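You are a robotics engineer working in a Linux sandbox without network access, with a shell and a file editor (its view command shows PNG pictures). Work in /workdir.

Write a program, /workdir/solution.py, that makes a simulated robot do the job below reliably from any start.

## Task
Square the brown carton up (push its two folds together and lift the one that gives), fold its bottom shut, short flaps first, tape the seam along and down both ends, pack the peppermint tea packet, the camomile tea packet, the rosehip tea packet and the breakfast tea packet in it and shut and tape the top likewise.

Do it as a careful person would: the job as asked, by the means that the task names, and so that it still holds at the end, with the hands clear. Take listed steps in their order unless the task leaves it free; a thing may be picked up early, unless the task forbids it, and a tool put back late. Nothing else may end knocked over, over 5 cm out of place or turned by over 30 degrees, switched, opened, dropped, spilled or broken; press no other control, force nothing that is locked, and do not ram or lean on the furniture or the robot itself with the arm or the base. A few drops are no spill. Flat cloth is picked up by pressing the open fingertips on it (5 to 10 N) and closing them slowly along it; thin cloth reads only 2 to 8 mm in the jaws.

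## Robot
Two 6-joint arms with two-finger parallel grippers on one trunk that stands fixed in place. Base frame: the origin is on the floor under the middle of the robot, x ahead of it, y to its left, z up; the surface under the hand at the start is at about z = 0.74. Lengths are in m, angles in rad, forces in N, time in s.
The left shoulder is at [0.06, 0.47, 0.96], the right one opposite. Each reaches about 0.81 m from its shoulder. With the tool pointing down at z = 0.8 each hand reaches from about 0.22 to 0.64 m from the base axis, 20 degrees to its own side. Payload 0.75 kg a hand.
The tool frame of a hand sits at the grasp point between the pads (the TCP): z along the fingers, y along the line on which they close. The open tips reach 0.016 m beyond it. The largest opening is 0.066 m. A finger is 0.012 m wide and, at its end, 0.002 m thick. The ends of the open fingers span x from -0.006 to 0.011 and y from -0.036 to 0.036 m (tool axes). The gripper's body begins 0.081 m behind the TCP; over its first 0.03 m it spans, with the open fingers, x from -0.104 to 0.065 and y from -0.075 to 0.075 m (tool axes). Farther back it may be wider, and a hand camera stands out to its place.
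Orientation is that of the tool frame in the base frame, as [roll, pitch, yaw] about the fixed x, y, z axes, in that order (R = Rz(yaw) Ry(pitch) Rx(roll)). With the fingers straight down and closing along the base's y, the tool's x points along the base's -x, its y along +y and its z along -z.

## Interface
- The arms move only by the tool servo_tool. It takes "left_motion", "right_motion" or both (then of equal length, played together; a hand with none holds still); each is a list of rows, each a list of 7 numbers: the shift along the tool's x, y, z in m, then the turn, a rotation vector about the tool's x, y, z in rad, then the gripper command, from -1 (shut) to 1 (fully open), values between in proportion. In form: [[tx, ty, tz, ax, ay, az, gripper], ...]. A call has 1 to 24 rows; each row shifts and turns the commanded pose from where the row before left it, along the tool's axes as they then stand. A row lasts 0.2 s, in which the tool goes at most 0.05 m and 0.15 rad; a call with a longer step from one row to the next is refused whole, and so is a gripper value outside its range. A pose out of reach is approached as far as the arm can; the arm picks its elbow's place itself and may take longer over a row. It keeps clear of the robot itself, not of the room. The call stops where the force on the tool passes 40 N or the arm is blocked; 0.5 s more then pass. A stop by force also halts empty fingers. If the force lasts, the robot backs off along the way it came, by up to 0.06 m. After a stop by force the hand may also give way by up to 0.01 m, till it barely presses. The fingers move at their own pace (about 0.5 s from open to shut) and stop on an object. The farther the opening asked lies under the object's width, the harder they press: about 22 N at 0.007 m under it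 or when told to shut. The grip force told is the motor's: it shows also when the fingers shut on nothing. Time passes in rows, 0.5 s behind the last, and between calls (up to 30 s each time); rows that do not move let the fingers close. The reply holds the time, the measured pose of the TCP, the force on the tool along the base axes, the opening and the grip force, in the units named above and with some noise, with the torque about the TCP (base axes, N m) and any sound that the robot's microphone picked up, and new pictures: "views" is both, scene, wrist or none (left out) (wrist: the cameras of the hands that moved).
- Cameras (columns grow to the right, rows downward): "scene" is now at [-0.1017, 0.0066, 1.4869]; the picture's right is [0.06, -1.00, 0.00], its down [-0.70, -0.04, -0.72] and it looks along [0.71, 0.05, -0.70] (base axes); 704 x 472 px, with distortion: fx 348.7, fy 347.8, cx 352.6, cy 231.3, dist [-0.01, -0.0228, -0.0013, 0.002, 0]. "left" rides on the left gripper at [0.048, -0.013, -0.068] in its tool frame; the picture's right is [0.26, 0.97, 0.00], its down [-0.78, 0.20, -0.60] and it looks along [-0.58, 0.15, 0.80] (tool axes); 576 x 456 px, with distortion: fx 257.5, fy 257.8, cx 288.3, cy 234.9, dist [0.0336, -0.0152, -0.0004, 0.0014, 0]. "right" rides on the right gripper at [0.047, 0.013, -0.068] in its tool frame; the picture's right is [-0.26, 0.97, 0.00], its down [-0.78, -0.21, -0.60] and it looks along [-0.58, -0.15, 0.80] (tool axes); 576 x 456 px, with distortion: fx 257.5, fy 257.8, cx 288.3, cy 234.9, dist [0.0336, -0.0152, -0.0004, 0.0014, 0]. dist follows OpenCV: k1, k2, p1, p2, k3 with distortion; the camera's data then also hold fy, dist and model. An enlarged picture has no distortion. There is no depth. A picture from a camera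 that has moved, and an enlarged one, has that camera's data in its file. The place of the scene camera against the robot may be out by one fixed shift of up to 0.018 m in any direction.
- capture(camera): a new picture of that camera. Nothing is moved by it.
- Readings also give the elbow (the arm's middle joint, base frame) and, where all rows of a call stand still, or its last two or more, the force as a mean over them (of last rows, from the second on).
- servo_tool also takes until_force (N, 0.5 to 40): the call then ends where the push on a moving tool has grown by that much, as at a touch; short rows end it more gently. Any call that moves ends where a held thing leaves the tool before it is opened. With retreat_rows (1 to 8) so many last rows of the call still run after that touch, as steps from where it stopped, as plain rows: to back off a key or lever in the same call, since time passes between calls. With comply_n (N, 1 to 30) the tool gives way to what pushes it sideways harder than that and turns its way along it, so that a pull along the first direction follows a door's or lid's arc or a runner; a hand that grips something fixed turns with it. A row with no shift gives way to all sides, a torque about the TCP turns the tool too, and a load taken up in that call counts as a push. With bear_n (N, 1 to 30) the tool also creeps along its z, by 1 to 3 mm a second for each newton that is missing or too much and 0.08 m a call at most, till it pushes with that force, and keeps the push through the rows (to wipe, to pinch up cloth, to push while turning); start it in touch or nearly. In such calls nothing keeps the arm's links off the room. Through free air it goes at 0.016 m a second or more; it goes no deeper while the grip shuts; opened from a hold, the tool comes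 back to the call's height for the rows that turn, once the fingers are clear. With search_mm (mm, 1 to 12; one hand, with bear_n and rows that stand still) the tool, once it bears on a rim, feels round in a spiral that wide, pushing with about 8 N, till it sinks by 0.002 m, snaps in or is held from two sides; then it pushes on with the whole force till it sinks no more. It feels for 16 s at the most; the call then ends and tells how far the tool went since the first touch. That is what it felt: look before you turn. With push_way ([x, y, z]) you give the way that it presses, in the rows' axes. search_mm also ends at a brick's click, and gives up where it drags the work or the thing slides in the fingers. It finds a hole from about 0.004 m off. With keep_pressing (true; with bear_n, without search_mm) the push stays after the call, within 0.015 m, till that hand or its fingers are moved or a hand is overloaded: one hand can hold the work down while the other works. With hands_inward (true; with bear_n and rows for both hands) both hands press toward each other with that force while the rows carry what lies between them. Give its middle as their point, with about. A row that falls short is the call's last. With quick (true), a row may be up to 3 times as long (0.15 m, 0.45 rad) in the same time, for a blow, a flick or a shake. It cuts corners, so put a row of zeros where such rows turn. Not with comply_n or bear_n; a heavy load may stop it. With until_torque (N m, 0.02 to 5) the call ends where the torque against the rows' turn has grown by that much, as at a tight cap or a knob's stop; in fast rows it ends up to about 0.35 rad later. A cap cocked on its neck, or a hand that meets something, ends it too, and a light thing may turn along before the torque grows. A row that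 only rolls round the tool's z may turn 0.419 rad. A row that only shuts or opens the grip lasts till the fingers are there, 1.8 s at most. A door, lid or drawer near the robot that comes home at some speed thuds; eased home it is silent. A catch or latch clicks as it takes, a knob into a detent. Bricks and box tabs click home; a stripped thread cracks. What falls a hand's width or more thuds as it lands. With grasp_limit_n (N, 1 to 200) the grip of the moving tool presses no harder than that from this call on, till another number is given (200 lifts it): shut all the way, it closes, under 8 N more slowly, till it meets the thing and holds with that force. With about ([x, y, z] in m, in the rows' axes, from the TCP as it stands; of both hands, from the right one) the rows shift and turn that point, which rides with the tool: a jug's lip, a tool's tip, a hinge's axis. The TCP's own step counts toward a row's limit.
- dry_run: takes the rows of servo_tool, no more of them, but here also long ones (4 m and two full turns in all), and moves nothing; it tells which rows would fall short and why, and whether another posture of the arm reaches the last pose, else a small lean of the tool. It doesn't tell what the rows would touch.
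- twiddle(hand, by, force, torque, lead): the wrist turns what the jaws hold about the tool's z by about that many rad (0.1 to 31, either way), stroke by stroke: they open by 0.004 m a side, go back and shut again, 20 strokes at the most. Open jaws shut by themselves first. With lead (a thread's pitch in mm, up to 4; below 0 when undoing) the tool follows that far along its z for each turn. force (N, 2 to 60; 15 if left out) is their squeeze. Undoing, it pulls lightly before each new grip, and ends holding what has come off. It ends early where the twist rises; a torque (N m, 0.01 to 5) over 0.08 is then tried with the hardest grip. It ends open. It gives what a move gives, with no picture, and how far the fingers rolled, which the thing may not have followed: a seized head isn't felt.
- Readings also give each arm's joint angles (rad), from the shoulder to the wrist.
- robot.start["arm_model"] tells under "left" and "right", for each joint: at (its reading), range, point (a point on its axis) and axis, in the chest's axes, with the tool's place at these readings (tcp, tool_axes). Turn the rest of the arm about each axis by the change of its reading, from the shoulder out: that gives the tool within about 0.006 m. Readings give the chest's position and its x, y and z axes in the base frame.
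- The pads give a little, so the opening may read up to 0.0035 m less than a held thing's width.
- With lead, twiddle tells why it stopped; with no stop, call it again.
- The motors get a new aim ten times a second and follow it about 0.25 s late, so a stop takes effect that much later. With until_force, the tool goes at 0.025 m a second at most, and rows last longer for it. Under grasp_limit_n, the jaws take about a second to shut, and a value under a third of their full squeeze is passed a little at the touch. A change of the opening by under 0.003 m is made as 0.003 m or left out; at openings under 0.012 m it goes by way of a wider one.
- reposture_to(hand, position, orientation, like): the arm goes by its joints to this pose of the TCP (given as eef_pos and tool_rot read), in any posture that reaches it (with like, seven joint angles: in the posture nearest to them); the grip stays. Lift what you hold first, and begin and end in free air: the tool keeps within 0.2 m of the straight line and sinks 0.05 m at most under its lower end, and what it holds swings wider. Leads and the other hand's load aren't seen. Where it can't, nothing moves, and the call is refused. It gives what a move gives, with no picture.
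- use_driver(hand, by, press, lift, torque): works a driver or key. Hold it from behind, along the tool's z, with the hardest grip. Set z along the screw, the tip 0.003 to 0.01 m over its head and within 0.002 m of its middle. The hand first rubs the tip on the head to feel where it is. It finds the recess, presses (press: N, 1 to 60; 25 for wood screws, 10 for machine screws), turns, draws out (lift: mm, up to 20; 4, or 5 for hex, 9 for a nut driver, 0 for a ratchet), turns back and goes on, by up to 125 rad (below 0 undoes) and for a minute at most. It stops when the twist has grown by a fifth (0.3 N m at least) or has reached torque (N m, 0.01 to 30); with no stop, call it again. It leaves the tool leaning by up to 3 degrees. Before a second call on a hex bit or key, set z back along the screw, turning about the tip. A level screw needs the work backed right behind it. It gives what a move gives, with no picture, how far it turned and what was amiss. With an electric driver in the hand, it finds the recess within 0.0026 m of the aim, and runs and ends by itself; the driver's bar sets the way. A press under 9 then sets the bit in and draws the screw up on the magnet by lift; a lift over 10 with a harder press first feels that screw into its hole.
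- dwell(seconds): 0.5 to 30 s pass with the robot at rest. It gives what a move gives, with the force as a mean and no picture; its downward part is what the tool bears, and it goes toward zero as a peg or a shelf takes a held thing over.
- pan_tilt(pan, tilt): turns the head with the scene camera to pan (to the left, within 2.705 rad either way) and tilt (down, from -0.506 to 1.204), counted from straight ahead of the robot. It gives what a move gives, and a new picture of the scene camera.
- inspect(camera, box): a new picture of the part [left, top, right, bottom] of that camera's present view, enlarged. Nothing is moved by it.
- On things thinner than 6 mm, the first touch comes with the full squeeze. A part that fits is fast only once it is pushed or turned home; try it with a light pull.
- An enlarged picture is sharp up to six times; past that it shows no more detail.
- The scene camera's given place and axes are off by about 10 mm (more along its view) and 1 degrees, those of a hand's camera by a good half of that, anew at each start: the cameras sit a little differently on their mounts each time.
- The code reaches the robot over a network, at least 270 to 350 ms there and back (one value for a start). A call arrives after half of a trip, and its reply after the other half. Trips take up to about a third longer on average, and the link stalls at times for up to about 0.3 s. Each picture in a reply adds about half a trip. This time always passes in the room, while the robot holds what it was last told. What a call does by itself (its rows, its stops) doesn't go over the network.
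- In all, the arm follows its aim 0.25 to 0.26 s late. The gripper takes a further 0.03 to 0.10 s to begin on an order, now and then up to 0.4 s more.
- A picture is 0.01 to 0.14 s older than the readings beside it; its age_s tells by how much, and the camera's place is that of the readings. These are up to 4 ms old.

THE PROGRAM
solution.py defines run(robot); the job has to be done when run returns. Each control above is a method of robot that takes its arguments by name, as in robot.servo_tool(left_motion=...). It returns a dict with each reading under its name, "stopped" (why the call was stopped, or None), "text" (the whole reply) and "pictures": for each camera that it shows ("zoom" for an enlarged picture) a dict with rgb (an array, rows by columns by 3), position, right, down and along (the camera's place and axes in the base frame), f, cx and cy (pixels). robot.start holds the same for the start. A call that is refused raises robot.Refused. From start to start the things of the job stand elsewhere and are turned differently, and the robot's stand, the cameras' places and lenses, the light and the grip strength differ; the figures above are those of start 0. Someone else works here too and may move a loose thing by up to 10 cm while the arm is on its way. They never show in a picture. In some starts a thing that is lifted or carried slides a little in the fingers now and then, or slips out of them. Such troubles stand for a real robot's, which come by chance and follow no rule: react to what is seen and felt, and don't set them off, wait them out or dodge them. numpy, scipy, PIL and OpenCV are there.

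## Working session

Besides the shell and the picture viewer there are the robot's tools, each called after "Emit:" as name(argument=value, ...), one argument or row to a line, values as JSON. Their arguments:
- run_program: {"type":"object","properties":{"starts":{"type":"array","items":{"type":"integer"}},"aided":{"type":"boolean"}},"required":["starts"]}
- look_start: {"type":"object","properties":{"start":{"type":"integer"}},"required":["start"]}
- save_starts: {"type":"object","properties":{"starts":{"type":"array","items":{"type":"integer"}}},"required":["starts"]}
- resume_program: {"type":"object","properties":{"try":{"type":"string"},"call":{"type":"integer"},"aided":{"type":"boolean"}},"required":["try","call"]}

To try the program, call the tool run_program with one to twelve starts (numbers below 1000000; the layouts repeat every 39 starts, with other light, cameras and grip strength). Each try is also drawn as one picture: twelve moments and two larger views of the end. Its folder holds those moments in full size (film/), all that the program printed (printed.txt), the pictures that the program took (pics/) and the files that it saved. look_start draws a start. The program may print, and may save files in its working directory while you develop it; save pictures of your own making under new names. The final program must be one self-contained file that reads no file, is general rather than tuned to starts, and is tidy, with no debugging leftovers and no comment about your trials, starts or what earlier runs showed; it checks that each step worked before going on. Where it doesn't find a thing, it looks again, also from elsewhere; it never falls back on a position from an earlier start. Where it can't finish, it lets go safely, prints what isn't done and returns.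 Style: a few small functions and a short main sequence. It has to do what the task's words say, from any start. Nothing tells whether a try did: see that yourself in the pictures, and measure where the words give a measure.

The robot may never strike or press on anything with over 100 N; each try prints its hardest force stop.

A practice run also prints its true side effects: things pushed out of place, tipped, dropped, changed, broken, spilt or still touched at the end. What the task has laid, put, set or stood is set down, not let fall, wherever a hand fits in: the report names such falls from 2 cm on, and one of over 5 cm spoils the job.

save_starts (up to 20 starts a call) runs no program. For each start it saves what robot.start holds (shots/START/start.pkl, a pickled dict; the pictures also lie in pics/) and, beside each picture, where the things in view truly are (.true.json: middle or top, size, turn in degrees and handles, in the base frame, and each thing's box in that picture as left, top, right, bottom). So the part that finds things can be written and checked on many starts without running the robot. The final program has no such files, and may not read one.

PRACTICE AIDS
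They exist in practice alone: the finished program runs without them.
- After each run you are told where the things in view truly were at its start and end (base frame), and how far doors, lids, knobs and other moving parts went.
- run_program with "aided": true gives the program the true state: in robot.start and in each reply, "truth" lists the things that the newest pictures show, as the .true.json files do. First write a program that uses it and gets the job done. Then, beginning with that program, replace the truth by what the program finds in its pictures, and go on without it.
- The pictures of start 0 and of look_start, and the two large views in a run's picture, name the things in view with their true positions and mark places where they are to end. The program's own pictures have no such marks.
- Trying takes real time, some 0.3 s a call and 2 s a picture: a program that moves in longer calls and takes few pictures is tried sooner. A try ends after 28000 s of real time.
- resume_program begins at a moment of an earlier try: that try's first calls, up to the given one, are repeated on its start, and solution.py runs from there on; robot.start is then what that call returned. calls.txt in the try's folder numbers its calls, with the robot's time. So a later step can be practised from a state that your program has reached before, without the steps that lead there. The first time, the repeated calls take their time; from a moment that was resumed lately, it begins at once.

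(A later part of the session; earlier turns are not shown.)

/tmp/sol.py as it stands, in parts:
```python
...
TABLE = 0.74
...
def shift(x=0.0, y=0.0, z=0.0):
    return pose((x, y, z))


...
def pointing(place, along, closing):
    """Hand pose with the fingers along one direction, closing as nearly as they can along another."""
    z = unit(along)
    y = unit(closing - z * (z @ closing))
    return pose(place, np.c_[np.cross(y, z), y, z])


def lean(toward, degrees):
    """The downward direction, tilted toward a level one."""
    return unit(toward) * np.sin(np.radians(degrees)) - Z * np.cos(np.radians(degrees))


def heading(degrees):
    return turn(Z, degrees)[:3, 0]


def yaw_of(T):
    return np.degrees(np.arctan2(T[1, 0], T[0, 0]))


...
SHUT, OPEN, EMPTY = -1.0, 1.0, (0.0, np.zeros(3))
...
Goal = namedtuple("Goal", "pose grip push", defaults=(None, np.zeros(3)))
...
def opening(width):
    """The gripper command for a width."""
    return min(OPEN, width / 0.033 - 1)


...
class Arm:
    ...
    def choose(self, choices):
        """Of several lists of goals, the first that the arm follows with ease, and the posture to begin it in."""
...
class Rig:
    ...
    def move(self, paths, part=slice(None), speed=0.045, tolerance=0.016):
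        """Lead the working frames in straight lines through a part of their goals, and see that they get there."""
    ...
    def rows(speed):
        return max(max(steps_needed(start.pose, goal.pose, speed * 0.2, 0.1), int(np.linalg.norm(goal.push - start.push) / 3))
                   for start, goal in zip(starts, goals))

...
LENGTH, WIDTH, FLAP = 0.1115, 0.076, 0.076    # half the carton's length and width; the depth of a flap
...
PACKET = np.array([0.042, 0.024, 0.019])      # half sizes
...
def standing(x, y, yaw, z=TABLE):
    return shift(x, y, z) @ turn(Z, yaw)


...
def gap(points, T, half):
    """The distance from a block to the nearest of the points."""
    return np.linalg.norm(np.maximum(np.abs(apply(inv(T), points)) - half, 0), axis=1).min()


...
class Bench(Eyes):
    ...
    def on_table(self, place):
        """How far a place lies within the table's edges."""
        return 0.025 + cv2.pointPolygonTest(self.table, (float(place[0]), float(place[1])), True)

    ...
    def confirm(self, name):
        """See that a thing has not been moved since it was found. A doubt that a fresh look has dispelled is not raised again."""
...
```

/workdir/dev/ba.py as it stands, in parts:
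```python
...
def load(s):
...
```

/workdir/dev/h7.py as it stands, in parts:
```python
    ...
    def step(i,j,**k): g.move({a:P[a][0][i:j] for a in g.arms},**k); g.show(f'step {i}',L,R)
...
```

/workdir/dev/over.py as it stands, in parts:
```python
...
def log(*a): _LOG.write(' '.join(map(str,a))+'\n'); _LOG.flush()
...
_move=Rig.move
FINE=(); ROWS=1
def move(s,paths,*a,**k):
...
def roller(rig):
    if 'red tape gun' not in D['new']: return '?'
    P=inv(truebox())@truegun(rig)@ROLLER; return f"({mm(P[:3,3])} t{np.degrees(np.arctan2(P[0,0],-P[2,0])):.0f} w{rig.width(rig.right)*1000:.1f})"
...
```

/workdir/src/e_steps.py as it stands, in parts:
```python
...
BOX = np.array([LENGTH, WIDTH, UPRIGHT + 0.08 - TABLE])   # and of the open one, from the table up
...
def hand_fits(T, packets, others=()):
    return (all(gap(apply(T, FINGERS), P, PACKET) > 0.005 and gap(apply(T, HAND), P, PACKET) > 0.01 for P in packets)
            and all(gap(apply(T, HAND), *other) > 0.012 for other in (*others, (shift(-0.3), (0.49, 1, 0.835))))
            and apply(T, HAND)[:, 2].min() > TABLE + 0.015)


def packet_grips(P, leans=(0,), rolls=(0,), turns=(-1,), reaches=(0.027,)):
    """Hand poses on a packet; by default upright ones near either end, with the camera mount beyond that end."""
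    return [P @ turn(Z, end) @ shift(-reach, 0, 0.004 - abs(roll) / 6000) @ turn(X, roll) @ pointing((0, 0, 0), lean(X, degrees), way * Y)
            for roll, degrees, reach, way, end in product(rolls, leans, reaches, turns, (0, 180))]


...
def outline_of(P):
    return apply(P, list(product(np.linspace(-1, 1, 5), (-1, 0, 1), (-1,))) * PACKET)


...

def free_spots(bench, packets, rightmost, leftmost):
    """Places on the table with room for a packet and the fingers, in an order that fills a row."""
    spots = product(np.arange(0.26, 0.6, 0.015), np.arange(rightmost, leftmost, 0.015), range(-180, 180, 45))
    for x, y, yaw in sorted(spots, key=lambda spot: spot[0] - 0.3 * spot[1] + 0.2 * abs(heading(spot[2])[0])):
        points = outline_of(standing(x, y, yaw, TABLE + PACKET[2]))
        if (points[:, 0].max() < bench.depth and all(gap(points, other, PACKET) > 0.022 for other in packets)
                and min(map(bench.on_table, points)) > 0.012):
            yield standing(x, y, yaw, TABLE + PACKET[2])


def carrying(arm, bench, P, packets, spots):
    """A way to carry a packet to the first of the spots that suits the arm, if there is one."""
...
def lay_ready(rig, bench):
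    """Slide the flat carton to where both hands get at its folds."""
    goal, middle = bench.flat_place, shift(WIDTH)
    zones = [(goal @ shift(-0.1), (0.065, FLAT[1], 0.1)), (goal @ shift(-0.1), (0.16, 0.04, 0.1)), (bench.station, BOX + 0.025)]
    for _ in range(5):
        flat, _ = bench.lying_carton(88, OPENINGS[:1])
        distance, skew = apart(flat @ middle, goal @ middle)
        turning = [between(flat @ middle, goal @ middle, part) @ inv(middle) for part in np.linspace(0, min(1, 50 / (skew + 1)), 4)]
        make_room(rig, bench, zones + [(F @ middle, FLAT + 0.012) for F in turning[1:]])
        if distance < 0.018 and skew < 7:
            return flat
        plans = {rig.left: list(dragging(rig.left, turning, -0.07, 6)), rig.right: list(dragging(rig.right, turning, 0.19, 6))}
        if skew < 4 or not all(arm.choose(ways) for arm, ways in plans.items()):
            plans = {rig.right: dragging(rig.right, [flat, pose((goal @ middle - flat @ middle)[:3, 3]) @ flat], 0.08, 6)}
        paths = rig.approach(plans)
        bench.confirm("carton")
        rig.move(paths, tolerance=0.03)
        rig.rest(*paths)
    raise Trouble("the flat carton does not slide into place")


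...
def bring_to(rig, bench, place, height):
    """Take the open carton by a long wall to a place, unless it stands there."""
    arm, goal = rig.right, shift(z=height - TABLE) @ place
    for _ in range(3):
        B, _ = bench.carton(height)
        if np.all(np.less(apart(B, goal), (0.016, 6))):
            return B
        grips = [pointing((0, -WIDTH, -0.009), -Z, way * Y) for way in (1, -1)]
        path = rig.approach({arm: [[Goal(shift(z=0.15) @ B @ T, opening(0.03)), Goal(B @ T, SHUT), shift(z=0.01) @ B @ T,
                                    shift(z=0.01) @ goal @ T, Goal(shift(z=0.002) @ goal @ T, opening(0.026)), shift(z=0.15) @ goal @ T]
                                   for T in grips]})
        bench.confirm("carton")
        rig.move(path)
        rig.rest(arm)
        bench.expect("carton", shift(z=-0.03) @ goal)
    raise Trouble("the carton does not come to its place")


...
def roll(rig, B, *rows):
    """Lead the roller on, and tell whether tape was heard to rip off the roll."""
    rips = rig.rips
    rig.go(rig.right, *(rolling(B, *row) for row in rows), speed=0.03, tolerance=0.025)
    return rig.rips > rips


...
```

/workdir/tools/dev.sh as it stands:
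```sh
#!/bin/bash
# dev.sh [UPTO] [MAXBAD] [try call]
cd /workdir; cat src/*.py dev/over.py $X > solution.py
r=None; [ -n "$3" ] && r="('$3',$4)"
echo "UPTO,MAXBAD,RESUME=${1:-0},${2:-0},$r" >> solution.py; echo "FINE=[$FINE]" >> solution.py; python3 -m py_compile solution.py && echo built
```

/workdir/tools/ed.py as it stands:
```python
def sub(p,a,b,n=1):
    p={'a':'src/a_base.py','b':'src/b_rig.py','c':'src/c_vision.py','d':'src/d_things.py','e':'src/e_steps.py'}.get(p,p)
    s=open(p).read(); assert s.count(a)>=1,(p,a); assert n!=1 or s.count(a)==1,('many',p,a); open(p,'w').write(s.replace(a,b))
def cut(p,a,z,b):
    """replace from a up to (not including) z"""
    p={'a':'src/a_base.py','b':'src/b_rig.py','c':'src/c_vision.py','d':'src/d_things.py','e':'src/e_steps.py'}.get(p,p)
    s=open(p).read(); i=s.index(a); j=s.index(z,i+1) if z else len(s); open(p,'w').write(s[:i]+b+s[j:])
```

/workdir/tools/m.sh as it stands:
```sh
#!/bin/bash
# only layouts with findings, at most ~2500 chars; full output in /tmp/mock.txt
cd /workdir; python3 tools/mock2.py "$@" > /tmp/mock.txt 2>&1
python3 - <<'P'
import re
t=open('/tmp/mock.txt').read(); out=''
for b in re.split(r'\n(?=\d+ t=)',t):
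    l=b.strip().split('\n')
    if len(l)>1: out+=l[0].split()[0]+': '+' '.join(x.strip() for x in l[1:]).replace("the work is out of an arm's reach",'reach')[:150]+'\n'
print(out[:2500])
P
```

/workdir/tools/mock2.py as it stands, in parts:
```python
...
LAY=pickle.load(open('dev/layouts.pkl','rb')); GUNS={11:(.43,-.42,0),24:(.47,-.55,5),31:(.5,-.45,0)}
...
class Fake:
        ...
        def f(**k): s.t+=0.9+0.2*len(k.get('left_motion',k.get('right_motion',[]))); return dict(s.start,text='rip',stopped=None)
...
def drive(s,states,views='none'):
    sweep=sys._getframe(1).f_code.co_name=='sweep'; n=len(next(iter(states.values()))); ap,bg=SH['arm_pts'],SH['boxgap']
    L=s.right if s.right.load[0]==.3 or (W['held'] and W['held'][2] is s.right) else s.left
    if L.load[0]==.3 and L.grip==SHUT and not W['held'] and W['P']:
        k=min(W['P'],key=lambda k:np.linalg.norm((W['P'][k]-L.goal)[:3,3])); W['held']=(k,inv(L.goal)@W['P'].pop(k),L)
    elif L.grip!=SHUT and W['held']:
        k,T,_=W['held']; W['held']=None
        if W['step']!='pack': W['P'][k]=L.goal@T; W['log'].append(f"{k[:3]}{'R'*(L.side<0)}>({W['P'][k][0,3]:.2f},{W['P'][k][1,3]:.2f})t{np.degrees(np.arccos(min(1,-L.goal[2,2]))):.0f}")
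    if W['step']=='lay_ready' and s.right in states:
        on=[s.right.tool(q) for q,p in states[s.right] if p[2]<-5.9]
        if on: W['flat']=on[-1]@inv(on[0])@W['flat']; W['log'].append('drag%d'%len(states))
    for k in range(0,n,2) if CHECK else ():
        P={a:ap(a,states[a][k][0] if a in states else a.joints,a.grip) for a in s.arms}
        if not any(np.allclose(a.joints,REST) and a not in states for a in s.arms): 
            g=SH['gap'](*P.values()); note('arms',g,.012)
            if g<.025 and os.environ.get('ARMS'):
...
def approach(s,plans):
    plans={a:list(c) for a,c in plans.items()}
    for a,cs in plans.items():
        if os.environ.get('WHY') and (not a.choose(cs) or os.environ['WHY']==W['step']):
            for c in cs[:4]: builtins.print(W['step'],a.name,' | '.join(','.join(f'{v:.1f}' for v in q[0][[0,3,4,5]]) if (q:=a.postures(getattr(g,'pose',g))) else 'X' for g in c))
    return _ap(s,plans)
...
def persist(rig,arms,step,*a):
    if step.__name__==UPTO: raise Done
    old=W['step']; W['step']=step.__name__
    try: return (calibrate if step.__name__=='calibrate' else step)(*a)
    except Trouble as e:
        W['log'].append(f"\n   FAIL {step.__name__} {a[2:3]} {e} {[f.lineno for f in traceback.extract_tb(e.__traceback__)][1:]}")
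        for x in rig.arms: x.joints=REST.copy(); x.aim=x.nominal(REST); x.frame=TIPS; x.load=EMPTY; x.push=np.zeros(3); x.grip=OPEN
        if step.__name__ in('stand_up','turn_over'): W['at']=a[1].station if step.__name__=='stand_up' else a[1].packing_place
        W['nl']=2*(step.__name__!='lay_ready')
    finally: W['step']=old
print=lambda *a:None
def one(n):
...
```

```bash
cd /workdir && grep -A14 '^36 ' /tmp/mock.txt | cut -c1-200; WHY=1 JIT=3 python3 tools/mock2.py 26 | grep -v FAIL| head -4 | cut -c1-250;  WHY=1 JIT=2 python3 tools/mock2.py 12 | grep -v FAIL| head -3 | cut -c1-250; grep -A1 '^15 ' /tmp/mock.txt;  python3 -c "
import pickle;L=pickle.load(open('dev/layouts.pkl','rb'))
print(L[15]['T']['leaflet'], L[15]['table'].min(0))"
```

```text
36 t=556 pics=75 x=0 cpu=11 noarcpep pep>(0.41,0.22)t0 cam>(0.48,0.22)t0 noarcros rosR>(0.34,0.05)t0 drag1 xlsqua xlsqua gun+0.05,+18 noarctap xrturn xrturn    try: run(f)
  File "/tmp/sol.py", line 1443, in run
    persist(rig, rig.arms, step, rig, bench, *arguments)
  File "/workdir/tools/mock2.py", line 100, in persist
    try: return (calibrate if step.__name__=='calibrate' else step)(*a)
  File "/tmp/sol.py", line 1378, in pack
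    put_in(rig, bench, name, B, packed_along(view, B, *PACKETS))
  File "/tmp/sol.py", line 1357, in put_in
    make_room(rig, bench)
  File "/tmp/sol.py", line 931, in make_room
    packets[name] = bench.packet(name)
  File "/workdir/tools/mock2.py", line 56, in <lambda>
    Bench.gun=lambda b:seen(b,'tape gun',W['G']); Bench.packet=lambda b,n:seen(b,n,W['P'][n]); Bench.held_gun=lambda b,e:e
KeyError: 'rosehip tea'

26 t=631 pics=96 x=0 cpu=5 noarcros ros>(0.36,0.35)t25 cam>(0.44,0.37)t0 pep>(0.52,0.37)t25 drag2 xlsqua xlsqua xrseal xrseal noarctap xrturn xrturn noarcbre 
bend_short_flap right 0.9,-0.0,1.9,0.9 | 0.9,-0.0,1.3,0.9 | 0.9,-0.0,1.4,0.9 | 0.8,-0.0,1.0,1.4 | 0.8,-0.0,1.0,1.4 | 0.8,-0.0,1.4,1.4
bend_short_flap right 0.9,-0.0,1.9,-2.2 | 0.9,-0.0,1.3,-2.2 | 0.9,-0.0,1.4,-2.2 | 0.8,-0.0,1.0,-1.8 | 0.8,-0.0,1.0,-1.8 | 0.8,-0.0,1.4,-1.8
bend_short_flap right 0.9,-0.0,1.9,0.9 | 0.9,-0.0,1.3,0.9 | 0.9,-0.0,1.4,0.9 | 0.8,-0.0,1.0,1.4 | 0.8,-0.0,1.0,1.4 | 0.8,-0.0,1.4,1.4
12 t=619 pics=92 x=0 cpu=5 pep>(0.38,0.43)t0 noarcbre bre>(0.46,0.46)t28 drag2 xlsqua xlsqua xrseal xrseal noarctap xrturn xrturn 
bend_short_flap right 0.9,0.0,1.9,0.8 | 0.9,0.0,1.3,0.8 | 0.9,0.0,1.4,0.8 | 0.8,0.0,1.0,1.4 | 0.8,0.0,1.0,1.4 | 0.8,0.0,1.4,1.4
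bend_short_flap right 0.9,0.0,1.9,-2.3 | 0.9,0.0,1.3,-2.3 | 0.9,0.0,1.4,-2.3 | 0.8,0.0,1.0,-1.8 | 0.8,0.0,1.0,-1.8 | 0.8,0.0,1.4,-1.8
15 t=908 pics=118 x=0 cpu=7 bre>(0.38,0.32)t0 cam>(0.46,0.32)t0 ros>(0.47,0.21)t0 drag1 xlsqua xlsqua xrseal xrseal gun+0.03,+11 noarctap noarctap gun-0.03,-11
   bend_sh:r_leaf=8@1111 begin_s:r_leaf=-5@1194
{'name': 'leaflet', 'centre': [0.643, -0.142, 0.873], 'size': [0.42, 0.193, 0.265], 'yaw': -82.0, 'tilt': 0, 'foot_top_z': [0.74, 1.005], 'box': [228, 97, 398, 237]} [[ 0.24 -0.84]]
```

```bash
cd /workdir && cat > /tmp/e.py <<'EOF'
exec(open('tools/ed.py').read())
cut('e','        grips = [pointing((0, -WIDTH, -0.009)','        bench.confirm("carton")\n        rig.move(path)\n','''        grips = [[pointing((0, -WIDTH, up), lean(Y, degrees), way * Y) for up, degrees in ((-0.009, 0), (0.14, 14))] for way in (1, -1)]
        path = rig.approach({arm: [[Goal(B @ above, opening(0.03)), Goal(B @ T, SHUT), shift(z=0.01) @ B @ T, shift(z=0.01) @ goal @ T,
                                    Goal(shift(z=0.002) @ goal @ T, opening(0.026)), goal @ above] for T, above in grips]})
''')
sub('tools/mock2.py',"        if W['step']!='pack': W['P']","        if W['step']!='pack' or any(f.name=='make_room' for f in traceback.extract_stack()): W['P']")
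sub('tools/mock2.py',"    old=W['step']; W['step']=step.__name__\n","""    old=W['step']; W['step']=step.__name__
    if W['step'] in('stand_up','turn_over'):
        for k,P in W['P'].items():
            if gap(outline_of(P),a[1].station if W['step']=='stand_up' else a[1].packing_place,BOX)<.008: W['log'].append(f"\\n   INWAY {W['step']} {k}")
""")
EOF
python3 /tmp/e.py
cat > /tmp/s.py <<'EOF'
import os
os.environ['JIT']='3'; __name__='x'
exec(open('/workdir/tools/mock2.py').read())
_c=carrying
def carrying(arm,bench,P,packets,spots):
    spots=list(spots); r=_c(arm,bench,P,packets,spots)
    grips = [T for T in packet_grips(P, (0, 25, 42), (0, 12, -12, 24, -24), (1, -1), (0, 0.025)) if hand_fits(T, packets, bench.obstacles) and arm.choose([[T @ shift(z=-0.1), T, shift(z=.055) @ T]])]
    builtins.print(W['step'],arm.name,P[:2,3].round(2),round(yaw_of(P)),'spots',len(spots),'grips',len(grips),bool(r),[(*S[:2,3].round(2).tolist(),round(yaw_of(S))) for S in spots[:4]],[(*S[:2,3].round(2).tolist(),round(yaw_of(S))) for S in packets])
    return r
builtins.print(one(36)); builtins.print(LAY[36]['table'].reshape(-1,2).round(2).tolist())
EOF
python3 /tmp/s.py | cut -c1-260
```

```text
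lay_ready left [0.43 0.04] 174 spots 204 grips 51 True [(0.41, 0.22, -90), (0.41, 0.22, 90), (0.43, 0.22, -90), (0.43, 0.22, 90)] [(0.28, -0.0, -48), (0.45, -0.07, -122), (0.33, 0.17, 125)]
lay_ready left [ 0.28 -0.  ] -48 spots 28 grips 28 True [(0.49, 0.22, -90), (0.49, 0.22, 90), (0.49, 0.2, -90), (0.49, 0.2, 90)] [(0.41, 0.22, -90), (0.45, -0.07, -122), (0.33, 0.17, 125)]
lay_ready left [ 0.45 -0.07] -122 spots 0 grips 14 False [] [(0.41, 0.22, -90), (0.48, 0.22, -90), (0.33, 0.17, 125)]
lay_ready right [ 0.45 -0.07] -122 spots 620 grips 68 True [(0.34, 0.05, -90), (0.34, 0.05, 90), (0.34, 0.04, -90), (0.34, 0.04, 90)] [(0.41, 0.22, -90), (0.48, 0.22, -90), (0.33, 0.17, 125)]
lay_ready left [0.34 0.05] -90 spots 0 grips 59 False [] [(0.41, 0.22, -90), (0.48, 0.22, -90), (0.33, 0.17, 125)]
lay_ready right [0.34 0.05] -90 spots 0 grips 54 False [] [(0.41, 0.22, -90), (0.48, 0.22, -90), (0.33, 0.17, 125)]
lay_ready left [0.34 0.05] -90 spots 0 grips 59 False [] [(0.41, 0.22, -90), (0.48, 0.22, -90), (0.33, 0.17, 125)]
lay_ready right [0.34 0.05] -90 spots 0 grips 54 False [] [(0.41, 0.22, -90), (0.48, 0.22, -90), (0.33, 0.17, 125)]
lay_ready left [0.34 0.05] -90 spots 0 grips 59 False [] [(0.41, 0.22, -90), (0.48, 0.22, -90), (0.33, 0.17, 125)]
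lay_ready right [0.34 0.05] -90 spots 0 grips 54 False [] [(0.41, 0.22, -90), (0.48, 0.22, -90), (0.33, 0.17, 125)]
lay_ready left [0.34 0.05] -90 spots 0 grips 59 False [] [(0.41, 0.22, -90), (0.48, 0.22, -90), (0.33, 0.17, 125)]
lay_ready right [0.34 0.05] -90 spots 0 grips 54 False [] [(0.41, 0.22, -90), (0.48, 0.22, -90), (0.33, 0.17, 125)]
lay_ready left [0.34 0.05] -90 spots 0 grips 59 False [] [(0.41, 0.22, -90), (0.48, 0.22, -90), (0.33, 0.17, 125)]
lay_ready right [0.34 0.05] -90 spots 0 grips 54 False [] [(0.41, 0.22, -90), (0.48, 0.22, -90), (0.33, 0.17, 125)]
make_room left [0.34 0.05] -90 spots 0 grips 18 False [] [(0.41, 0.22, -90), (0.48, 0.22, -90), (0.33, 0.17, 125)]
make_room right [0.34 0.05] -90 spots 0 grips 0 False [] [(0.41, 0.22, -90), (0.48, 0.22, -90), (0.33, 0.17, 125)]
make_room left [0.34 0.05] -90 spots 0 grips 18 False [] [(0.41, 0.22, -90), (0.48, 0.22, -90), (0.33, 0.17, 125)]
make_room right [0.34 0.05] -90 spots 0 grips 0 False [] [(0.41, 0.22, -90), (0.48, 0.22, -90), (0.33, 0.17, 125)]
make_room left [0.34 0.05] -90 spots 0 grips 18 False [] [(0.41, 0.22, -90), (0.48, 0.22, -90), (0.33, 0.17, 125)]
make_room right [0.34 0.05] -90 spots 0 grips 0 False [] [(0.41, 0.22, -90), (0.48, 0.22, -90), (0.33, 0.17, 125)]
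pack left [0.34 0.05] -90 spots 0 grips 3 False [] [(0.41, 0.22, -90), (0.48, 0.22, -90), (0.33, 0.17, 125)]
pack right [0.34 0.05] -90 spots 0 grips 0 False [] [(0.41, 0.22, -90), (0.48, 0.22, -90), (0.33, 0.17, 125)]
pack left [0.34 0.05] -90 spots 0 grips 3 False [] [(0.41, 0.22, -90), (0.48, 0.22, -90), (0.33, 0.17, 125)]
pack right [0.34 0.05] -90 spots 0 grips 0 False [] [(0.41, 0.22, -90), (0.48, 0.22, -90), (0.33, 0.17, 125)]
pack left [0.34 0.05] -90 spots 0 grips 3 False [] [(0.41, 0.22, -90), (0.48, 0.22, -90), (0.33, 0.17, 125)]
pack right [0.34 0.05] -90 spots 0 grips 0 False [] [(0.41, 0.22, -90), (0.48, 0.22, -90), (0.33, 0.17, 125)]
pack left [0.34 0.05] -90 spots 2 grips 3 True [(0.41, 0.22, -90), (0.41, 0.22, 90)] [(0.48, 0.22, -90), (0.33, 0.17, 125)]
36 t=956 pics=122 x=0 cpu=15 noarcpep pep>(0.41,0.22)t0 cam>(0.48,0.22)t0 noarcros rosR>(0.34,0.05)t0 drag1 xlsqua xlsqua 
   INWAY stand_up rosehip tea gun+0.05,+18 noarctap 
   INWAY turn_over rosehip tea xrturn xrturn ros>(0.41,0.22)t42 noarcbre noarctap gun-0.05,-18
   stand_u:r_packet=1@1042 seal:l_board=5@1131
[[0.699999988079071, 0.25], [0.4399999976158142, 0.25], [0.38999998569488525, 0.25], [0.25, 0.25], [0.25, 0.25], [0.23999999463558197, -0.5899999737739563], [0.23999999463558197, -0.6499999761581421], [0.28999999165534973, -0.7799999713897705], [0.370000004768
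```

```bash
cd /workdir && cat > /tmp/e.py <<'EOF'
exec(open('tools/ed.py').read())
cut('e','def free_spots(','def carrying(','''def free_spots(bench, packets, rightmost, leftmost):
    """Places on the table with room for a packet and the fingers, in an order that fills a row; those at an edge come last."""
    spots = product(np.arange(0.23, 0.6, 0.015), np.arange(rightmost, leftmost, 0.015), range(-180, 180, 45))
    for x, y, yaw in sorted(spots, key=lambda spot: spot[0] - 0.3 * spot[1] + 0.2 * abs(heading(spot[2])[0]) + (bench.on_table(spot) < 0.044)):
        S = standing(x, y, yaw, TABLE + PACKET[2])
        points = outline_of(S)
        if bench.on_table((x, y)) > 0.022 and points[:, 0].max() < bench.depth and all(gap(points, other, PACKET) > 0.022 for other in packets):
            yield S


''')
EOF
python3 /tmp/e.py; sed -i "s/    if len(l)>1: out/    l=[re.sub(r'noarc\\\\w+ ?|x[lr][a-z]{4} ?','',x) for x in l]\n    if len(l)>1: out/" tools/m.sh; for j in 3 4 5; do CHECK=0 JIT=$j tools/m.sh; done
```

```text
(no output)
```

```bash
cd /workdir && cat > /tmp/e.py <<'EOF'
exec(open('tools/ed.py').read())
sub('dev/over.py','FINE=(); ROWS=1','FINE=(); ROWS=0')
open('dev/over.py','a').write('''def roll(rig,B,*rows,old=roll):
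    r=rig.rips
    try: return old(rig,B,*rows)
    finally: log('ROLLED',rows[-1],roller(rig)+'R'*(rig.rips-r))
''')
EOF
python3 /tmp/e.py; tools/dev.sh 0 7
```

```text
built
```

Emit:
run_program(
  starts=[26,12,4,17,1,3,15,34,24,11,9,31],
  aided=true,
)

```text
start 26: the program crashed; ended at 534 s after 206 calls; force stops 0; side effects: none; picture: runs/071_start26/film.png
truly, at the start (base frame, m): peppermint tea packet middle [0.485, 0.069, 0.759], turned 3.0 degrees; brown carton inside top [0.443, -0.082, 0.818], turned -108.0 degrees; camomile tea packet middle [0.406, 0.237, 0.759], turned 84.0 degrees; rosehip tea packet middle [0.691, 0.243, 0.759], turned -32.0 degrees; breakfast tea packet middle [0.583, 0.193, 0.759], turned -86.0 degrees; brown carton left bottom flap middle [0.415, -0.036, 0.748], turned to 0.0 degrees (shut 90.0, open 0.0); brown carton front bottom flap middle [0.4, -0.068, 0.742], turned to 0.0 degrees (shut 90.0, open 0.0); brown carton back bottom flap middle [0.355, -0.211, 0.751], turned to 0.0 degrees (shut 90.0, open 0.0); brown carton left wall middle [0.493, -0.061, 0.748], turned to 2.0 degrees (shut 90.0, open 0.0); brown carton back wall middle [0.437, -0.237, 0.751], turned to 178.0 degrees (shut 90.0, open 0.0); brown carton left top flap middle [0.572, -0.086, 0.748], turned to 0.0 degrees (shut 90.0, open 0.0); brown carton front top flap middle [0.565, -0.121, 0.742], turned to 0.0 degrees (shut 90.0, open 0.0); brown carton back top flap middle [0.519, -0.263, 0.751], turned to 0.0 degrees (shut 90.0, open 0.0)
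truly, at the end (base frame, m): brown carton middle [0.476, -0.064, 0.864], turned 144.0 degrees; peppermint tea packet middle [0.546, 0.391, 0.759], turned 92.0 degrees; brown carton inside top [0.431, -0.126, 0.906], turned 144.0 degrees; camomile tea packet middle [0.47, 0.386, 0.759], turned 89.0 degrees; rosehip tea packet middle [0.396, 0.369, 0.759], turned 89.0 degrees; breakfast tea packet middle [0.583, 0.193, 0.759], turned -86.0 degrees; red tape gun middle [0.528, -0.455, 0.769], turned 13.0 degrees; brown carton back wall middle [0.381, -0.184, 0.864], turned to 92.5 degrees (shut 90.0, open 0.0); brown carton back bottom flap middle [0.404, -0.153, 0.912], turned to 90.1 degrees (shut 90.0, open 0.0)
truly, parts that move: brown carton left bottom flap turns from 90 (shut) to 0 (open) degrees: 0 at the start, 0 to 98.6 on the way, 89.9 at the end; brown carton front bottom flap turns from 90 (shut) to 0 (open) degrees: 0 at the start, -1.8 to 90.5 on the way, 90.2 at the end; brown carton back bottom flap turns from 90 (shut) to 0 (open) degrees: 0 at the start, -1.5 to 90.3 on the way, 90.1 at the end; brown carton left wall turns from 90 (shut) to 0 (open) degrees: 2 at the start, 2 to 135 on the way, 87.5 at the end; brown carton back wall turns from 90 (shut) to 0 (open) degrees: 178 at the start, 45 to 178 on the way, 92.5 at the end; brown carton left top flap turns from 90 (shut) to 0 (open) degrees: 0 at the start, 0 to 0 on the way, 0 at the end; brown carton front top flap turns from 90 (shut) to 0 (open) degrees: 0 at the start, -0.7 to 1.4 on the way, 0.1 at the end; brown carton back top flap turns from 90 (shut) to 0 (open) degrees: 0 at the start, 0 to 2.5 on the way, 1.5 at the end
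Traceback (most recent call last):
  File "solution.py", line 1564, in run
    try: _run(robot)
         ~~~~^^^^^^^
  File "solution.py", line 1442, in run
    persist(rig, rig.arms, step, rig, bench, *arguments)
    ~~~~~~~^^^^^^^^^^^^^^^^^^^^^^^^^^^^^^^^^^^^^^^^^^^^^
  File "solution.py", line 1550, in persist
    pickle.dump(dict(k=D['k'],arms=[x.__dict__ for x in rig.arms],bench={**{k:v for k,v in bench.__dict__.items() if k!='rig'},'seen':{k:tuple(v) for k,v in bench.seen.items()}}),open(f"st{D['n']}.pkl",'wb'))
    ~~~~~~~~~~~^^^^^^^^^^^^^^^^^^^^^^^^^^^^^^^^^^^^^^^^^^^^^^^^^^^^^^^^^^^^^^^^^^^^^^^^^^^^^^^^^^^^^^^^^^^^^^^^^^^^^^^^^^^^^^^^^^^^^^^^^^^^^^^^^^^^^^^^^^^^^^^^^^^^^^^^^^^^^^^^^^^^^^^^^^^^^^^^^^^^^^^^^^^^^^^^^
_pickle.PicklingError: Can't pickle <class '<run_path>.Goal'>: import of module '<run_path>' failed

start 12: the program crashed; ended at 525 s after 210 calls; force stops 0; side effects: none; picture: runs/071_start12/film.png
truly, at the start (base frame, m): brown carton middle [0.466, -0.072, 0.742], turned -101.0 degrees; peppermint tea packet middle [0.457, 0.197, 0.759], turned 175.0 degrees; brown carton inside top [0.424, -0.064, 0.818], turned -101.0 degrees; camomile tea packet middle [0.383, 0.313, 0.759], turned -64.0 degrees; rosehip tea packet middle [0.56, 0.288, 0.759], turned 74.0 degrees; breakfast tea packet middle [0.573, 0.109, 0.759], turned 35.0 degrees; brown carton left bottom flap middle [0.392, -0.021, 0.748], turned to 0.0 degrees (shut 90.0, open 0.0); brown carton front bottom flap middle [0.381, -0.055, 0.742], turned to 0.0 degrees (shut 90.0, open 0.0); brown carton left wall middle [0.473, -0.038, 0.748], turned to 2.0 degrees (shut 90.0, open 0.0); brown carton back bottom flap middle [0.351, -0.202, 0.751],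 turned to 0.0 degrees (shut 90.0, open 0.0); brown carton back wall middle [0.436, -0.219, 0.751], turned to 178.0 degrees (shut 90.0, open 0.0); brown carton left top flap middle [0.553, -0.054, 0.748], turned to 0.0 degrees (shut 90.0, open 0.0); brown carton front top flap middle [0.55, -0.089, 0.742], turned to 0.0 degrees (shut 90.0, open 0.0); brown carton back top flap middle [0.521, -0.236, 0.751], turned to 0.0 degrees (shut 90.0, open 0.0)
truly, at the end (base frame, m): brown carton middle [0.481, -0.054, 0.864], turned 148.0 degrees; peppermint tea packet middle [0.414, 0.427, 0.759], turned 90.0 degrees; brown carton inside top [0.441, -0.12, 0.906], turned 148.0 degrees; camomile tea packet middle [0.383, 0.313, 0.759], turned -64.0 degrees; rosehip tea packet middle [0.56, 0.288, 0.759], turned 74.0 degrees; breakfast tea packet middle [0.49, 0.428, 0.759], turned -89.0 degrees; red tape gun middle [0.563, -0.475, 0.769], turned 11.0 degrees; brown carton back wall middle [0.395, -0.182, 0.864], turned to 92.6 degrees (shut 90.0, open 0.0); brown carton back bottom flap middle [0.415, -0.149, 0.913], turned to 88.8 degrees (shut 90.0, open 0.0)
truly, parts that move: brown carton left bottom flap turns from 90 (shut) to 0 (open) degrees: 0 at the start, 0 to 100.5 on the way, 89.6 at the end; brown carton front bottom flap turns from 90 (shut) to 0 (open) degrees: 0 at the start, -1.8 to 90.5 on the way, 88.3 at the end; brown carton left wall turns from 90 (shut) to 0 (open) degrees: 2 at the start, 2 to 135 on the way, 87.4 at the end; brown carton back bottom flap turns from 90 (shut) to 0 (open) degrees: 0 at the start, -1.5 to 90.3 on the way, 88.8 at the end; brown carton back wall turns from 90 (shut) to 0 (open) degrees: 178 at the start, 45 to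 178 on the way, 92.6 at the end; brown carton left top flap turns from 90 (shut) to 0 (open) degrees: 0 at the start, 0 to 0 on the way, 0 at the end; brown carton front top flap turns from 90 (shut) to 0 (open) degrees: 0 at the start, -0.4 to 0.9 on the way, -0.2 at the end; brown carton back top flap turns from 90 (shut) to 0 (open) degrees: 0 at the start, 0 to 1.7 on the way, 1.1 at the end
begin strip: a move was stopped: stopped in row 5 (right hand): the held thing left the tool; the commanded pose is now the measured one
Traceback (most recent call last):
  File "solution.py", line 1564, in run
    try: _run(robot)
         ~~~~^^^^^^^
  File "solution.py", line 1442, in run
    persist(rig, rig.arms, step, rig, bench, *arguments)
    ~~~~~~~^^^^^^^^^^^^^^^^^^^^^^^^^^^^^^^^^^^^^^^^^^^^^
  File "solution.py", line 1550, in persist
    pickle.dump(dict(k=D['k'],arms=[x.__dict__ for x in rig.arms],bench={**{k:v for k,v in bench.__dict__.items() if k!='rig'},'seen':{k:tuple(v) for k,v in bench.seen.items()}}),open(f"st{D['n']}.pkl",'wb'))
    ~~~~~~~~~~~^^^^^^^^^^^^^^^^^^^^^^^^^^^^^^^^^^^^^^^^^^^^^^^^^^^^^^^^^^^^^^^^^^^^^^^^^^^^^^^^^^^^^^^^^^^^^^^^^^^^^^^^^^^^^^^^^^^^^^^^^^^^^^^^^^^^^^^^^^^^^^^^^^^^^^^^^^^^^^^^^^^^^^^^^^^^^^^^^^^^^^^^^^^^^^^^^
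_pickle.PicklingError: Can't pickle <class '<run_path>.Goal'>: import of module '<run_path>' failed

start 4: the program crashed; ended at 603 s after 247 calls; force stops 0; side effects: none; picture: runs/071_start4/film.png
truly, at the start (base frame, m): brown carton middle [0.34, -0.189, 0.742], turned -60.0 degrees; peppermint tea packet middle [0.284, 0.026, 0.759], turned -46.0 degrees; brown carton inside top [0.304, -0.21, 0.818], turned -60.0 degrees; camomile tea packet middle [0.431, 0.101, 0.759], turned -12.0 degrees; rosehip tea packet middle [0.433, -0.011, 0.759], turned 177.0 degrees; breakfast tea packet middle [0.605, 0.136, 0.759], turned -122.0 degrees; brown carton left wall middle [0.323, -0.159, 0.748], turned to 2.0 degrees (shut 90.0, open 0.0); brown carton left top flap middle [0.394, -0.117, 0.748], turned to 0.0 degrees (shut 90.0, open 0.0); brown carton left bottom flap middle [0.251, -0.2, 0.748], turned to 0.0 degrees (shut 90.0, open 0.0); brown carton front top flap middle [0.415, -0.146, 0.742], turned to 0.0 degrees (shut 90.0, open 0.0); brown carton front bottom flap middle [0.265, -0.232, 0.742], turned to 0.0 degrees (shut 90.0, open 0.0); brown carton back wall middle [0.415, -0.319, 0.751], turned to 178.0 degrees (shut 90.0, open 0.0); brown carton back top flap middle [0.49, -0.276, 0.751], turned to 0.0 degrees (shut 90.0, open 0.0); brown carton back bottom flap middle [0.34, -0.362, 0.751], turned to 0.0 degrees (shut 90.0, open 0.0)
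truly, at the end (base frame, m): brown carton middle [0.413, -0.058, 0.864], turned 142.0 degrees; peppermint tea packet middle [0.332, 0.322, 0.759], turned 90.0 degrees; brown carton inside top [0.366, -0.118, 0.906], turned 142.0 degrees; camomile tea packet middle [0.255, 0.158, 0.759], turned 90.0 degrees; rosehip tea packet middle [0.408, 0.385, 0.759], turned -90.0 degrees; breakfast tea packet middle [0.256, 0.271, 0.759], turned 90.0 degrees; red tape gun middle [0.428, -0.562, 0.769], turned -5.0 degrees; brown carton back wall middle [0.314, -0.175, 0.864], turned to 92.6 degrees (shut 90.0, open 0.0); brown carton back bottom flap middle [0.337, -0.145, 0.912], turned to 90.2 degrees (shut 90.0, open 0.0); brown carton left bottom flap middle [0.422, -0.16, 0.908], turned to 89.9 degrees (shut 90.0, open 0.0)
truly, parts that move: brown carton left wall turns from 90 (shut) to 0 (open) degrees: 2 at the start, 2 to 135 on the way, 87.4 at the end; brown carton left top flap turns from 90 (shut) to 0 (open) degrees: 0 at the start, 0 to 0 on the way, 0 at the end; brown carton left bottom flap turns from 90 (shut) to 0 (open) degrees: 0 at the start, 0 to 101.2 on the way, 89.9 at the end; brown carton front top flap turns from 90 (shut) to 0 (open) degrees: 0 at the start, -1.3 to 1.1 on the way, -0.9 at the end; brown carton front bottom flap turns from 90 (shut) to 0 (open) degrees: 0 at the start, -1.5 to 90.3 on the way, 90.2 at the end; brown carton back wall turns from 90 (shut) to 0 (open) degrees: 178 at the start, 45 to 178 on the way, 92.6 at the end; brown carton back top flap turns from 90 (shut) to 0 (open) degrees: 0 at the start, 0 to 1.8 on the way, 1.4 at the end; brown carton back bottom flap turns from 90 (shut) to 0 (open) degrees: 0 at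 the start, -1.5 to 90.3 on the way, 90.2 at the end
lay ready: the rosehip tea has been moved
Traceback (most recent call last):
  File "solution.py", line 1564, in run
    try: _run(robot)
         ~~~~^^^^^^^
  File "solution.py", line 1442, in run
    persist(rig, rig.arms, step, rig, bench, *arguments)
    ~~~~~~~^^^^^^^^^^^^^^^^^^^^^^^^^^^^^^^^^^^^^^^^^^^^^
  File "solution.py", line 1550, in persist
    pickle.dump(dict(k=D['k'],arms=[x.__dict__ for x in rig.arms],bench={**{k:v for k,v in bench.__dict__.items() if k!='rig'},'seen':{k:tuple(v) for k,v in bench.seen.items()}}),open(f"st{D['n']}.pkl",'wb'))
    ~~~~~~~~~~~^^^^^^^^^^^^^^^^^^^^^^^^^^^^^^^^^^^^^^^^^^^^^^^^^^^^^^^^^^^^^^^^^^^^^^^^^^^^^^^^^^^^^^^^^^^^^^^^^^^^^^^^^^^^^^^^^^^^^^^^^^^^^^^^^^^^^^^^^^^^^^^^^^^^^^^^^^^^^^^^^^^^^^^^^^^^^^^^^^^^^^^^^^^^^^^^^
_pickle.PicklingError: Can't pickle <class '<run_path>.Goal'>: import of module '<run_path>' failed

start 17: the program crashed; ended at 676 s after 286 calls; force stops 0; side effects: none; picture: runs/071_start17/film.png
truly, at the start (base frame, m): brown carton middle [0.43, -0.204, 0.742], turned -82.0 degrees; peppermint tea packet middle [0.262, -0.028, 0.759], turned -108.0 degrees; brown carton inside top [0.388, -0.21, 0.818], turned -82.0 degrees; camomile tea packet middle [0.321, 0.104, 0.759], turned 34.0 degrees; rosehip tea packet middle [0.36, 0.216, 0.759], turned -65.0 degrees; breakfast tea packet middle [0.461, 0.057, 0.759], turned -98.0 degrees; brown carton left bottom flap middle [0.343, -0.181, 0.748], turned to 0.0 degrees (shut 90.0, open 0.0); brown carton front bottom flap middle [0.345, -0.216, 0.742], turned to 0.0 degrees (shut 90.0, open 0.0); brown carton left wall middle [0.425, -0.169, 0.748], turned to 2.0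 degrees (shut 90.0, open 0.0); brown carton left top flap middle [0.507, -0.157, 0.748], turned to 0.0 degrees (shut 90.0, open 0.0); brown carton front top flap middle [0.515, -0.191, 0.742], turned to 0.0 degrees (shut 90.0, open 0.0); brown carton back bottom flap middle [0.366, -0.364, 0.751], turned to 0.0 degrees (shut 90.0, open 0.0); brown carton back wall middle [0.452, -0.352, 0.751], turned to 178.0 degrees (shut 90.0, open 0.0); brown carton back top flap middle [0.537, -0.339, 0.751], turned to 0.0 degrees (shut 90.0, open 0.0); leaflet middle [0.687, -0.124, 0.873], turned -75.0 degrees
truly, at the end (base frame, m): brown carton middle [0.432, -0.058, 0.864], turned 148.0 degrees; peppermint tea packet middle [0.261, 0.188, 0.759], turned 46.0 degrees; brown carton inside top [0.391, -0.123, 0.906], turned 148.0 degrees; camomile tea packet middle [0.338, 0.322, 0.759], turned -90.0 degrees; rosehip tea packet middle [0.261, 0.308, 0.759], turned 91.0 degrees; breakfast tea packet middle [0.412, 0.319, 0.759], turned 90.0 degrees; red tape gun middle [0.428, -0.562, 0.769], turned 14.0 degrees; brown carton back wall middle [0.345, -0.184, 0.864], turned to 92.6 degrees (shut 90.0, open 0.0); brown carton back bottom flap middle [0.365, -0.152, 0.912], turned to 89.9 degrees (shut 90.0, open 0.0); brown carton left bottom flap middle [0.452, -0.159, 0.908], turned to 89.7 degrees (shut 90.0, open 0.0)
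truly, parts that move: brown carton left bottom flap turns from 90 (shut) to 0 (open) degrees: 0 at the start, 0 to 100.7 on the way, 89.7 at the end; brown carton front bottom flap turns from 90 (shut) to 0 (open) degrees: 0 at the start, -1.5 to 90.3 on the way, 90 at the end; brown carton left wall turns from 90 (shut) to 0 (open) degrees: 2 at the start, 2 to 135 on the way, 87.4 at the end; brown carton left top flap turns from 90 (shut) to 0 (open) degrees: 0 at the start, 0 to 0 on the way, 0 at the end; brown carton front top flap turns from 90 (shut) to 0 (open) degrees: 0 at the start, -1 to 1.5 on the way, 0.1 at the end; brown carton back bottom flap turns from 90 (shut) to 0 (open) degrees: 0 at the start, -1.5 to 90.3 on the way, 89.9 at the end; brown carton back wall turns from 90 (shut) to 0 (open) degrees: 178 at the start, 45 to 178 on the way, 92.6 at the end; brown carton back top flap turns from 90 (shut) to 0 (open) degrees: 0 at the start, 0 to 2.8 on the way, 0.9 at the end
lay ready: the camomile tea has been moved
lay ready: a move was stopped: stopped in row 4 (left hand): the held thing left the tool; the commanded pose is now the measured one
begin strip: a move was stopped: stopped in row 5 (right hand): the held thing left the tool; the commanded pose is now the measured one
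Traceback (most recent call last):
  File "solution.py", line 1564, in run
    try: _run(robot)
         ~~~~^^^^^^^
  File "solution.py", line 1442, in run
    persist(rig, rig.arms, step, rig, bench, *arguments)
    ~~~~~~~^^^^^^^^^^^^^^^^^^^^^^^^^^^^^^^^^^^^^^^^^^^^^
  File "solution.py", line 1550, in persist
    pickle.dump(dict(k=D['k'],arms=[x.__dict__ for x in rig.arms],bench={**{k:v for k,v in bench.__dict__.items() if k!='rig'},'seen':{k:tuple(v) for k,v in bench.seen.items()}}),open(f"st{D['n']}.pkl",'wb'))
    ~~~~~~~~~~~^^^^^^^^^^^^^^^^^^^^^^^^^^^^^^^^^^^^^^^^^^^^^^^^^^^^^^^^^^^^^^^^^^^^^^^^^^^^^^^^^^^^^^^^^^^^^^^^^^^^^^^^^^^^^^^^^^^^^^^^^^^^^^^^^^^^^^^^^^^^^^^^^^^^^^^^^^^^^^^^^^^^^^^^^^^^^^^^^^^^^^^^^^^^^^^^^
_pickle.PicklingError: Can't pickle <class '<run_path>.Goal'>: import of module '<run_path>' failed

start 1: the program crashed; ended at 524 s after 204 calls; force stops 0; side effects: none; picture: runs/071_start1/film.png
truly, at the start (base frame, m): brown carton middle [0.355, -0.191, 0.742], turned -96.0 degrees; peppermint tea packet middle [0.276, 0.046, 0.759], turned -38.0 degrees; brown carton inside top [0.314, -0.186, 0.818], turned -96.0 degrees; camomile tea packet middle [0.235, 0.172, 0.759], turned 11.0 degrees; rosehip tea packet middle [0.467, -0.025, 0.759], turned -78.0 degrees; breakfast tea packet middle [0.501, 0.144, 0.759], turned 26.0 degrees; brown carton left wall middle [0.359, -0.156, 0.748], turned to 2.0 degrees (shut 90.0, open 0.0); brown carton left top flap middle [0.441, -0.165, 0.748], turned to 0.0 degrees (shut 90.0, open 0.0); brown carton front top flap middle [0.441, -0.2, 0.742], turned to 0.0 degrees (shut 90.0, open 0.0); brown carton left bottom flap middle [0.277, -0.147, 0.748], turned to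 0.0 degrees (shut 90.0, open 0.0); brown carton front bottom flap middle [0.27, -0.182, 0.742], turned to 0.0 degrees (shut 90.0, open 0.0); brown carton back wall middle [0.339, -0.34, 0.751], turned to 178.0 degrees (shut 90.0, open 0.0); brown carton back top flap middle [0.425, -0.349, 0.751], turned to 0.0 degrees (shut 90.0, open 0.0); brown carton back bottom flap middle [0.253, -0.331, 0.751], turned to 0.0 degrees (shut 90.0, open 0.0); leaflet middle [0.7, -0.168, 0.873], turned -89.0 degrees
truly, at the end (base frame, m): brown carton middle [0.424, -0.06, 0.864], turned 143.0 degrees; peppermint tea packet middle [0.26, 0.299, 0.759], turned 90.0 degrees; brown carton inside top [0.377, -0.121, 0.906], turned 143.0 degrees; camomile tea packet middle [0.235, 0.172, 0.759], turned 11.0 degrees; rosehip tea packet middle [0.335, 0.294, 0.759], turned 90.0 degrees; breakfast tea packet middle [0.501, 0.144, 0.759], turned 26.0 degrees; red tape gun middle [0.44, -0.57, 0.769], turned 1.0 degrees; brown carton back wall middle [0.325, -0.178, 0.864], turned to 92.6 degrees (shut 90.0, open 0.0); brown carton back bottom flap middle [0.349, -0.147, 0.912], turned to 90.1 degrees (shut 90.0, open 0.0); brown carton left bottom flap middle [0.434, -0.162, 0.908], turned to 89.8 degrees (shut 90.0, open 0.0)
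truly, parts that move: brown carton left wall turns from 90 (shut) to 0 (open) degrees: 2 at the start, 2 to 135 on the way, 87.4 at the end; brown carton left top flap turns from 90 (shut) to 0 (open) degrees: 0 at the start, 0 to 0 on the way, 0 at the end; brown carton front top flap turns from 90 (shut) to 0 (open) degrees: 0 at the start, -0.7 to 1.1 on the way, 0.1 at the end; brown carton left bottom flap turns from 90 (shut) to 0 (open) degrees: 0 at the start, 0 to 102.1 on the way, 89.8 at the end; brown carton front bottom flap turns from 90 (shut) to 0 (open) degrees: 0 at the start, -1.5 to 90.6 on the way, 89.6 at the end; brown carton back wall turns from 90 (shut) to 0 (open) degrees: 178 at the start, 45 to 178 on the way, 92.6 at the end; brown carton back top flap turns from 90 (shut) to 0 (open) degrees: 0 at the start, 0 to 1.6 on the way, 1.3 at the end; brown carton back bottom flap turns from 90 (shut) to 0 (open) degrees: 0 at the start, -1.5 to 90.3 on the way, 90.1 at the end
Traceback (most recent call last):
  File "solution.py", line 1564, in run
    try: _run(robot)
         ~~~~^^^^^^^
  File "solution.py", line 1442, in run
    persist(rig, rig.arms, step, rig, bench, *arguments)
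    ~~~~~~~^^^^^^^^^^^^^^^^^^^^^^^^^^^^^^^^^^^^^^^^^^^^^
  File "solution.py", line 1550, in persist
    pickle.dump(dict(k=D['k'],arms=[x.__dict__ for x in rig.arms],bench={**{k:v for k,v in bench.__dict__.items() if k!='rig'},'seen':{k:tuple(v) for k,v in bench.seen.items()}}),open(f"st{D['n']}.pkl",'wb'))
    ~~~~~~~~~~~^^^^^^^^^^^^^^^^^^^^^^^^^^^^^^^^^^^^^^^^^^^^^^^^^^^^^^^^^^^^^^^^^^^^^^^^^^^^^^^^^^^^^^^^^^^^^^^^^^^^^^^^^^^^^^^^^^^^^^^^^^^^^^^^^^^^^^^^^^^^^^^^^^^^^^^^^^^^^^^^^^^^^^^^^^^^^^^^^^^^^^^^^^^^^^^^^
_pickle.PicklingError: Can't pickle <class '<run_path>.Goal'>: import of module '<run_path>' failed

start 3: the program crashed; ended at 466 s after 176 calls; force stops 0; side effects: none; picture: runs/071_start3/film.png
truly, at the start (base frame, m): peppermint tea packet middle [0.435, 0.124, 0.759], turned 3.0 degrees; brown carton inside top [0.433, -0.07, 0.818], turned -90.0 degrees; camomile tea packet middle [0.302, 0.191, 0.759], turned -92.0 degrees; rosehip tea packet middle [0.354, 0.315, 0.759], turned -22.0 degrees; breakfast tea packet middle [0.511, 0.242, 0.759], turned -30.0 degrees; brown carton left bottom flap middle [0.393, -0.035, 0.748], turned to 0.0 degrees (shut 90.0, open 0.0); brown carton front bottom flap middle [0.389, -0.07, 0.742], turned to 0.0 degrees (shut 90.0, open 0.0); brown carton left wall middle [0.475, -0.035, 0.748], turned to 2.0 degrees (shut 90.0, open 0.0); brown carton back bottom flap middle [0.389, -0.22, 0.751], turned to 0.0 degrees (shut 90.0, open 0.0); brown carton back wall middle [0.475, -0.22, 0.751], turned to 178.0 degrees (shut 90.0, open 0.0); brown carton left top flap middle [0.557, -0.035, 0.748], turned to 0.0 degrees (shut 90.0, open 0.0); brown carton front top flap middle [0.561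, -0.07, 0.742], turned to 0.0 degrees (shut 90.0, open 0.0); brown carton back top flap middle [0.561, -0.22, 0.751], turned to 0.0 degrees (shut 90.0, open 0.0)
truly, at the end (base frame, m): brown carton middle [0.428, -0.051, 0.864], turned 143.0 degrees; peppermint tea packet middle [0.395, 0.426, 0.759], turned -90.0 degrees; brown carton inside top [0.382, -0.112, 0.906], turned 143.0 degrees; camomile tea packet middle [0.302, 0.191, 0.759], turned -92.0 degrees; rosehip tea packet middle [0.354, 0.315, 0.759], turned -22.0 degrees; breakfast tea packet middle [0.511, 0.242, 0.759], turned -30.0 degrees; red tape gun middle [0.533, -0.473, 0.769], turned 11.0 degrees; brown carton back wall middle [0.331, -0.169, 0.864], turned to 92.5 degrees (shut 90.0, open 0.0); brown carton back bottom flap middle [0.354, -0.139, 0.912], turned to 90.1 degrees (shut 90.0, open 0.0); brown carton left bottom flap middle [0.439, -0.153, 0.908], turned to 89.9 degrees (shut 90.0, open 0.0)
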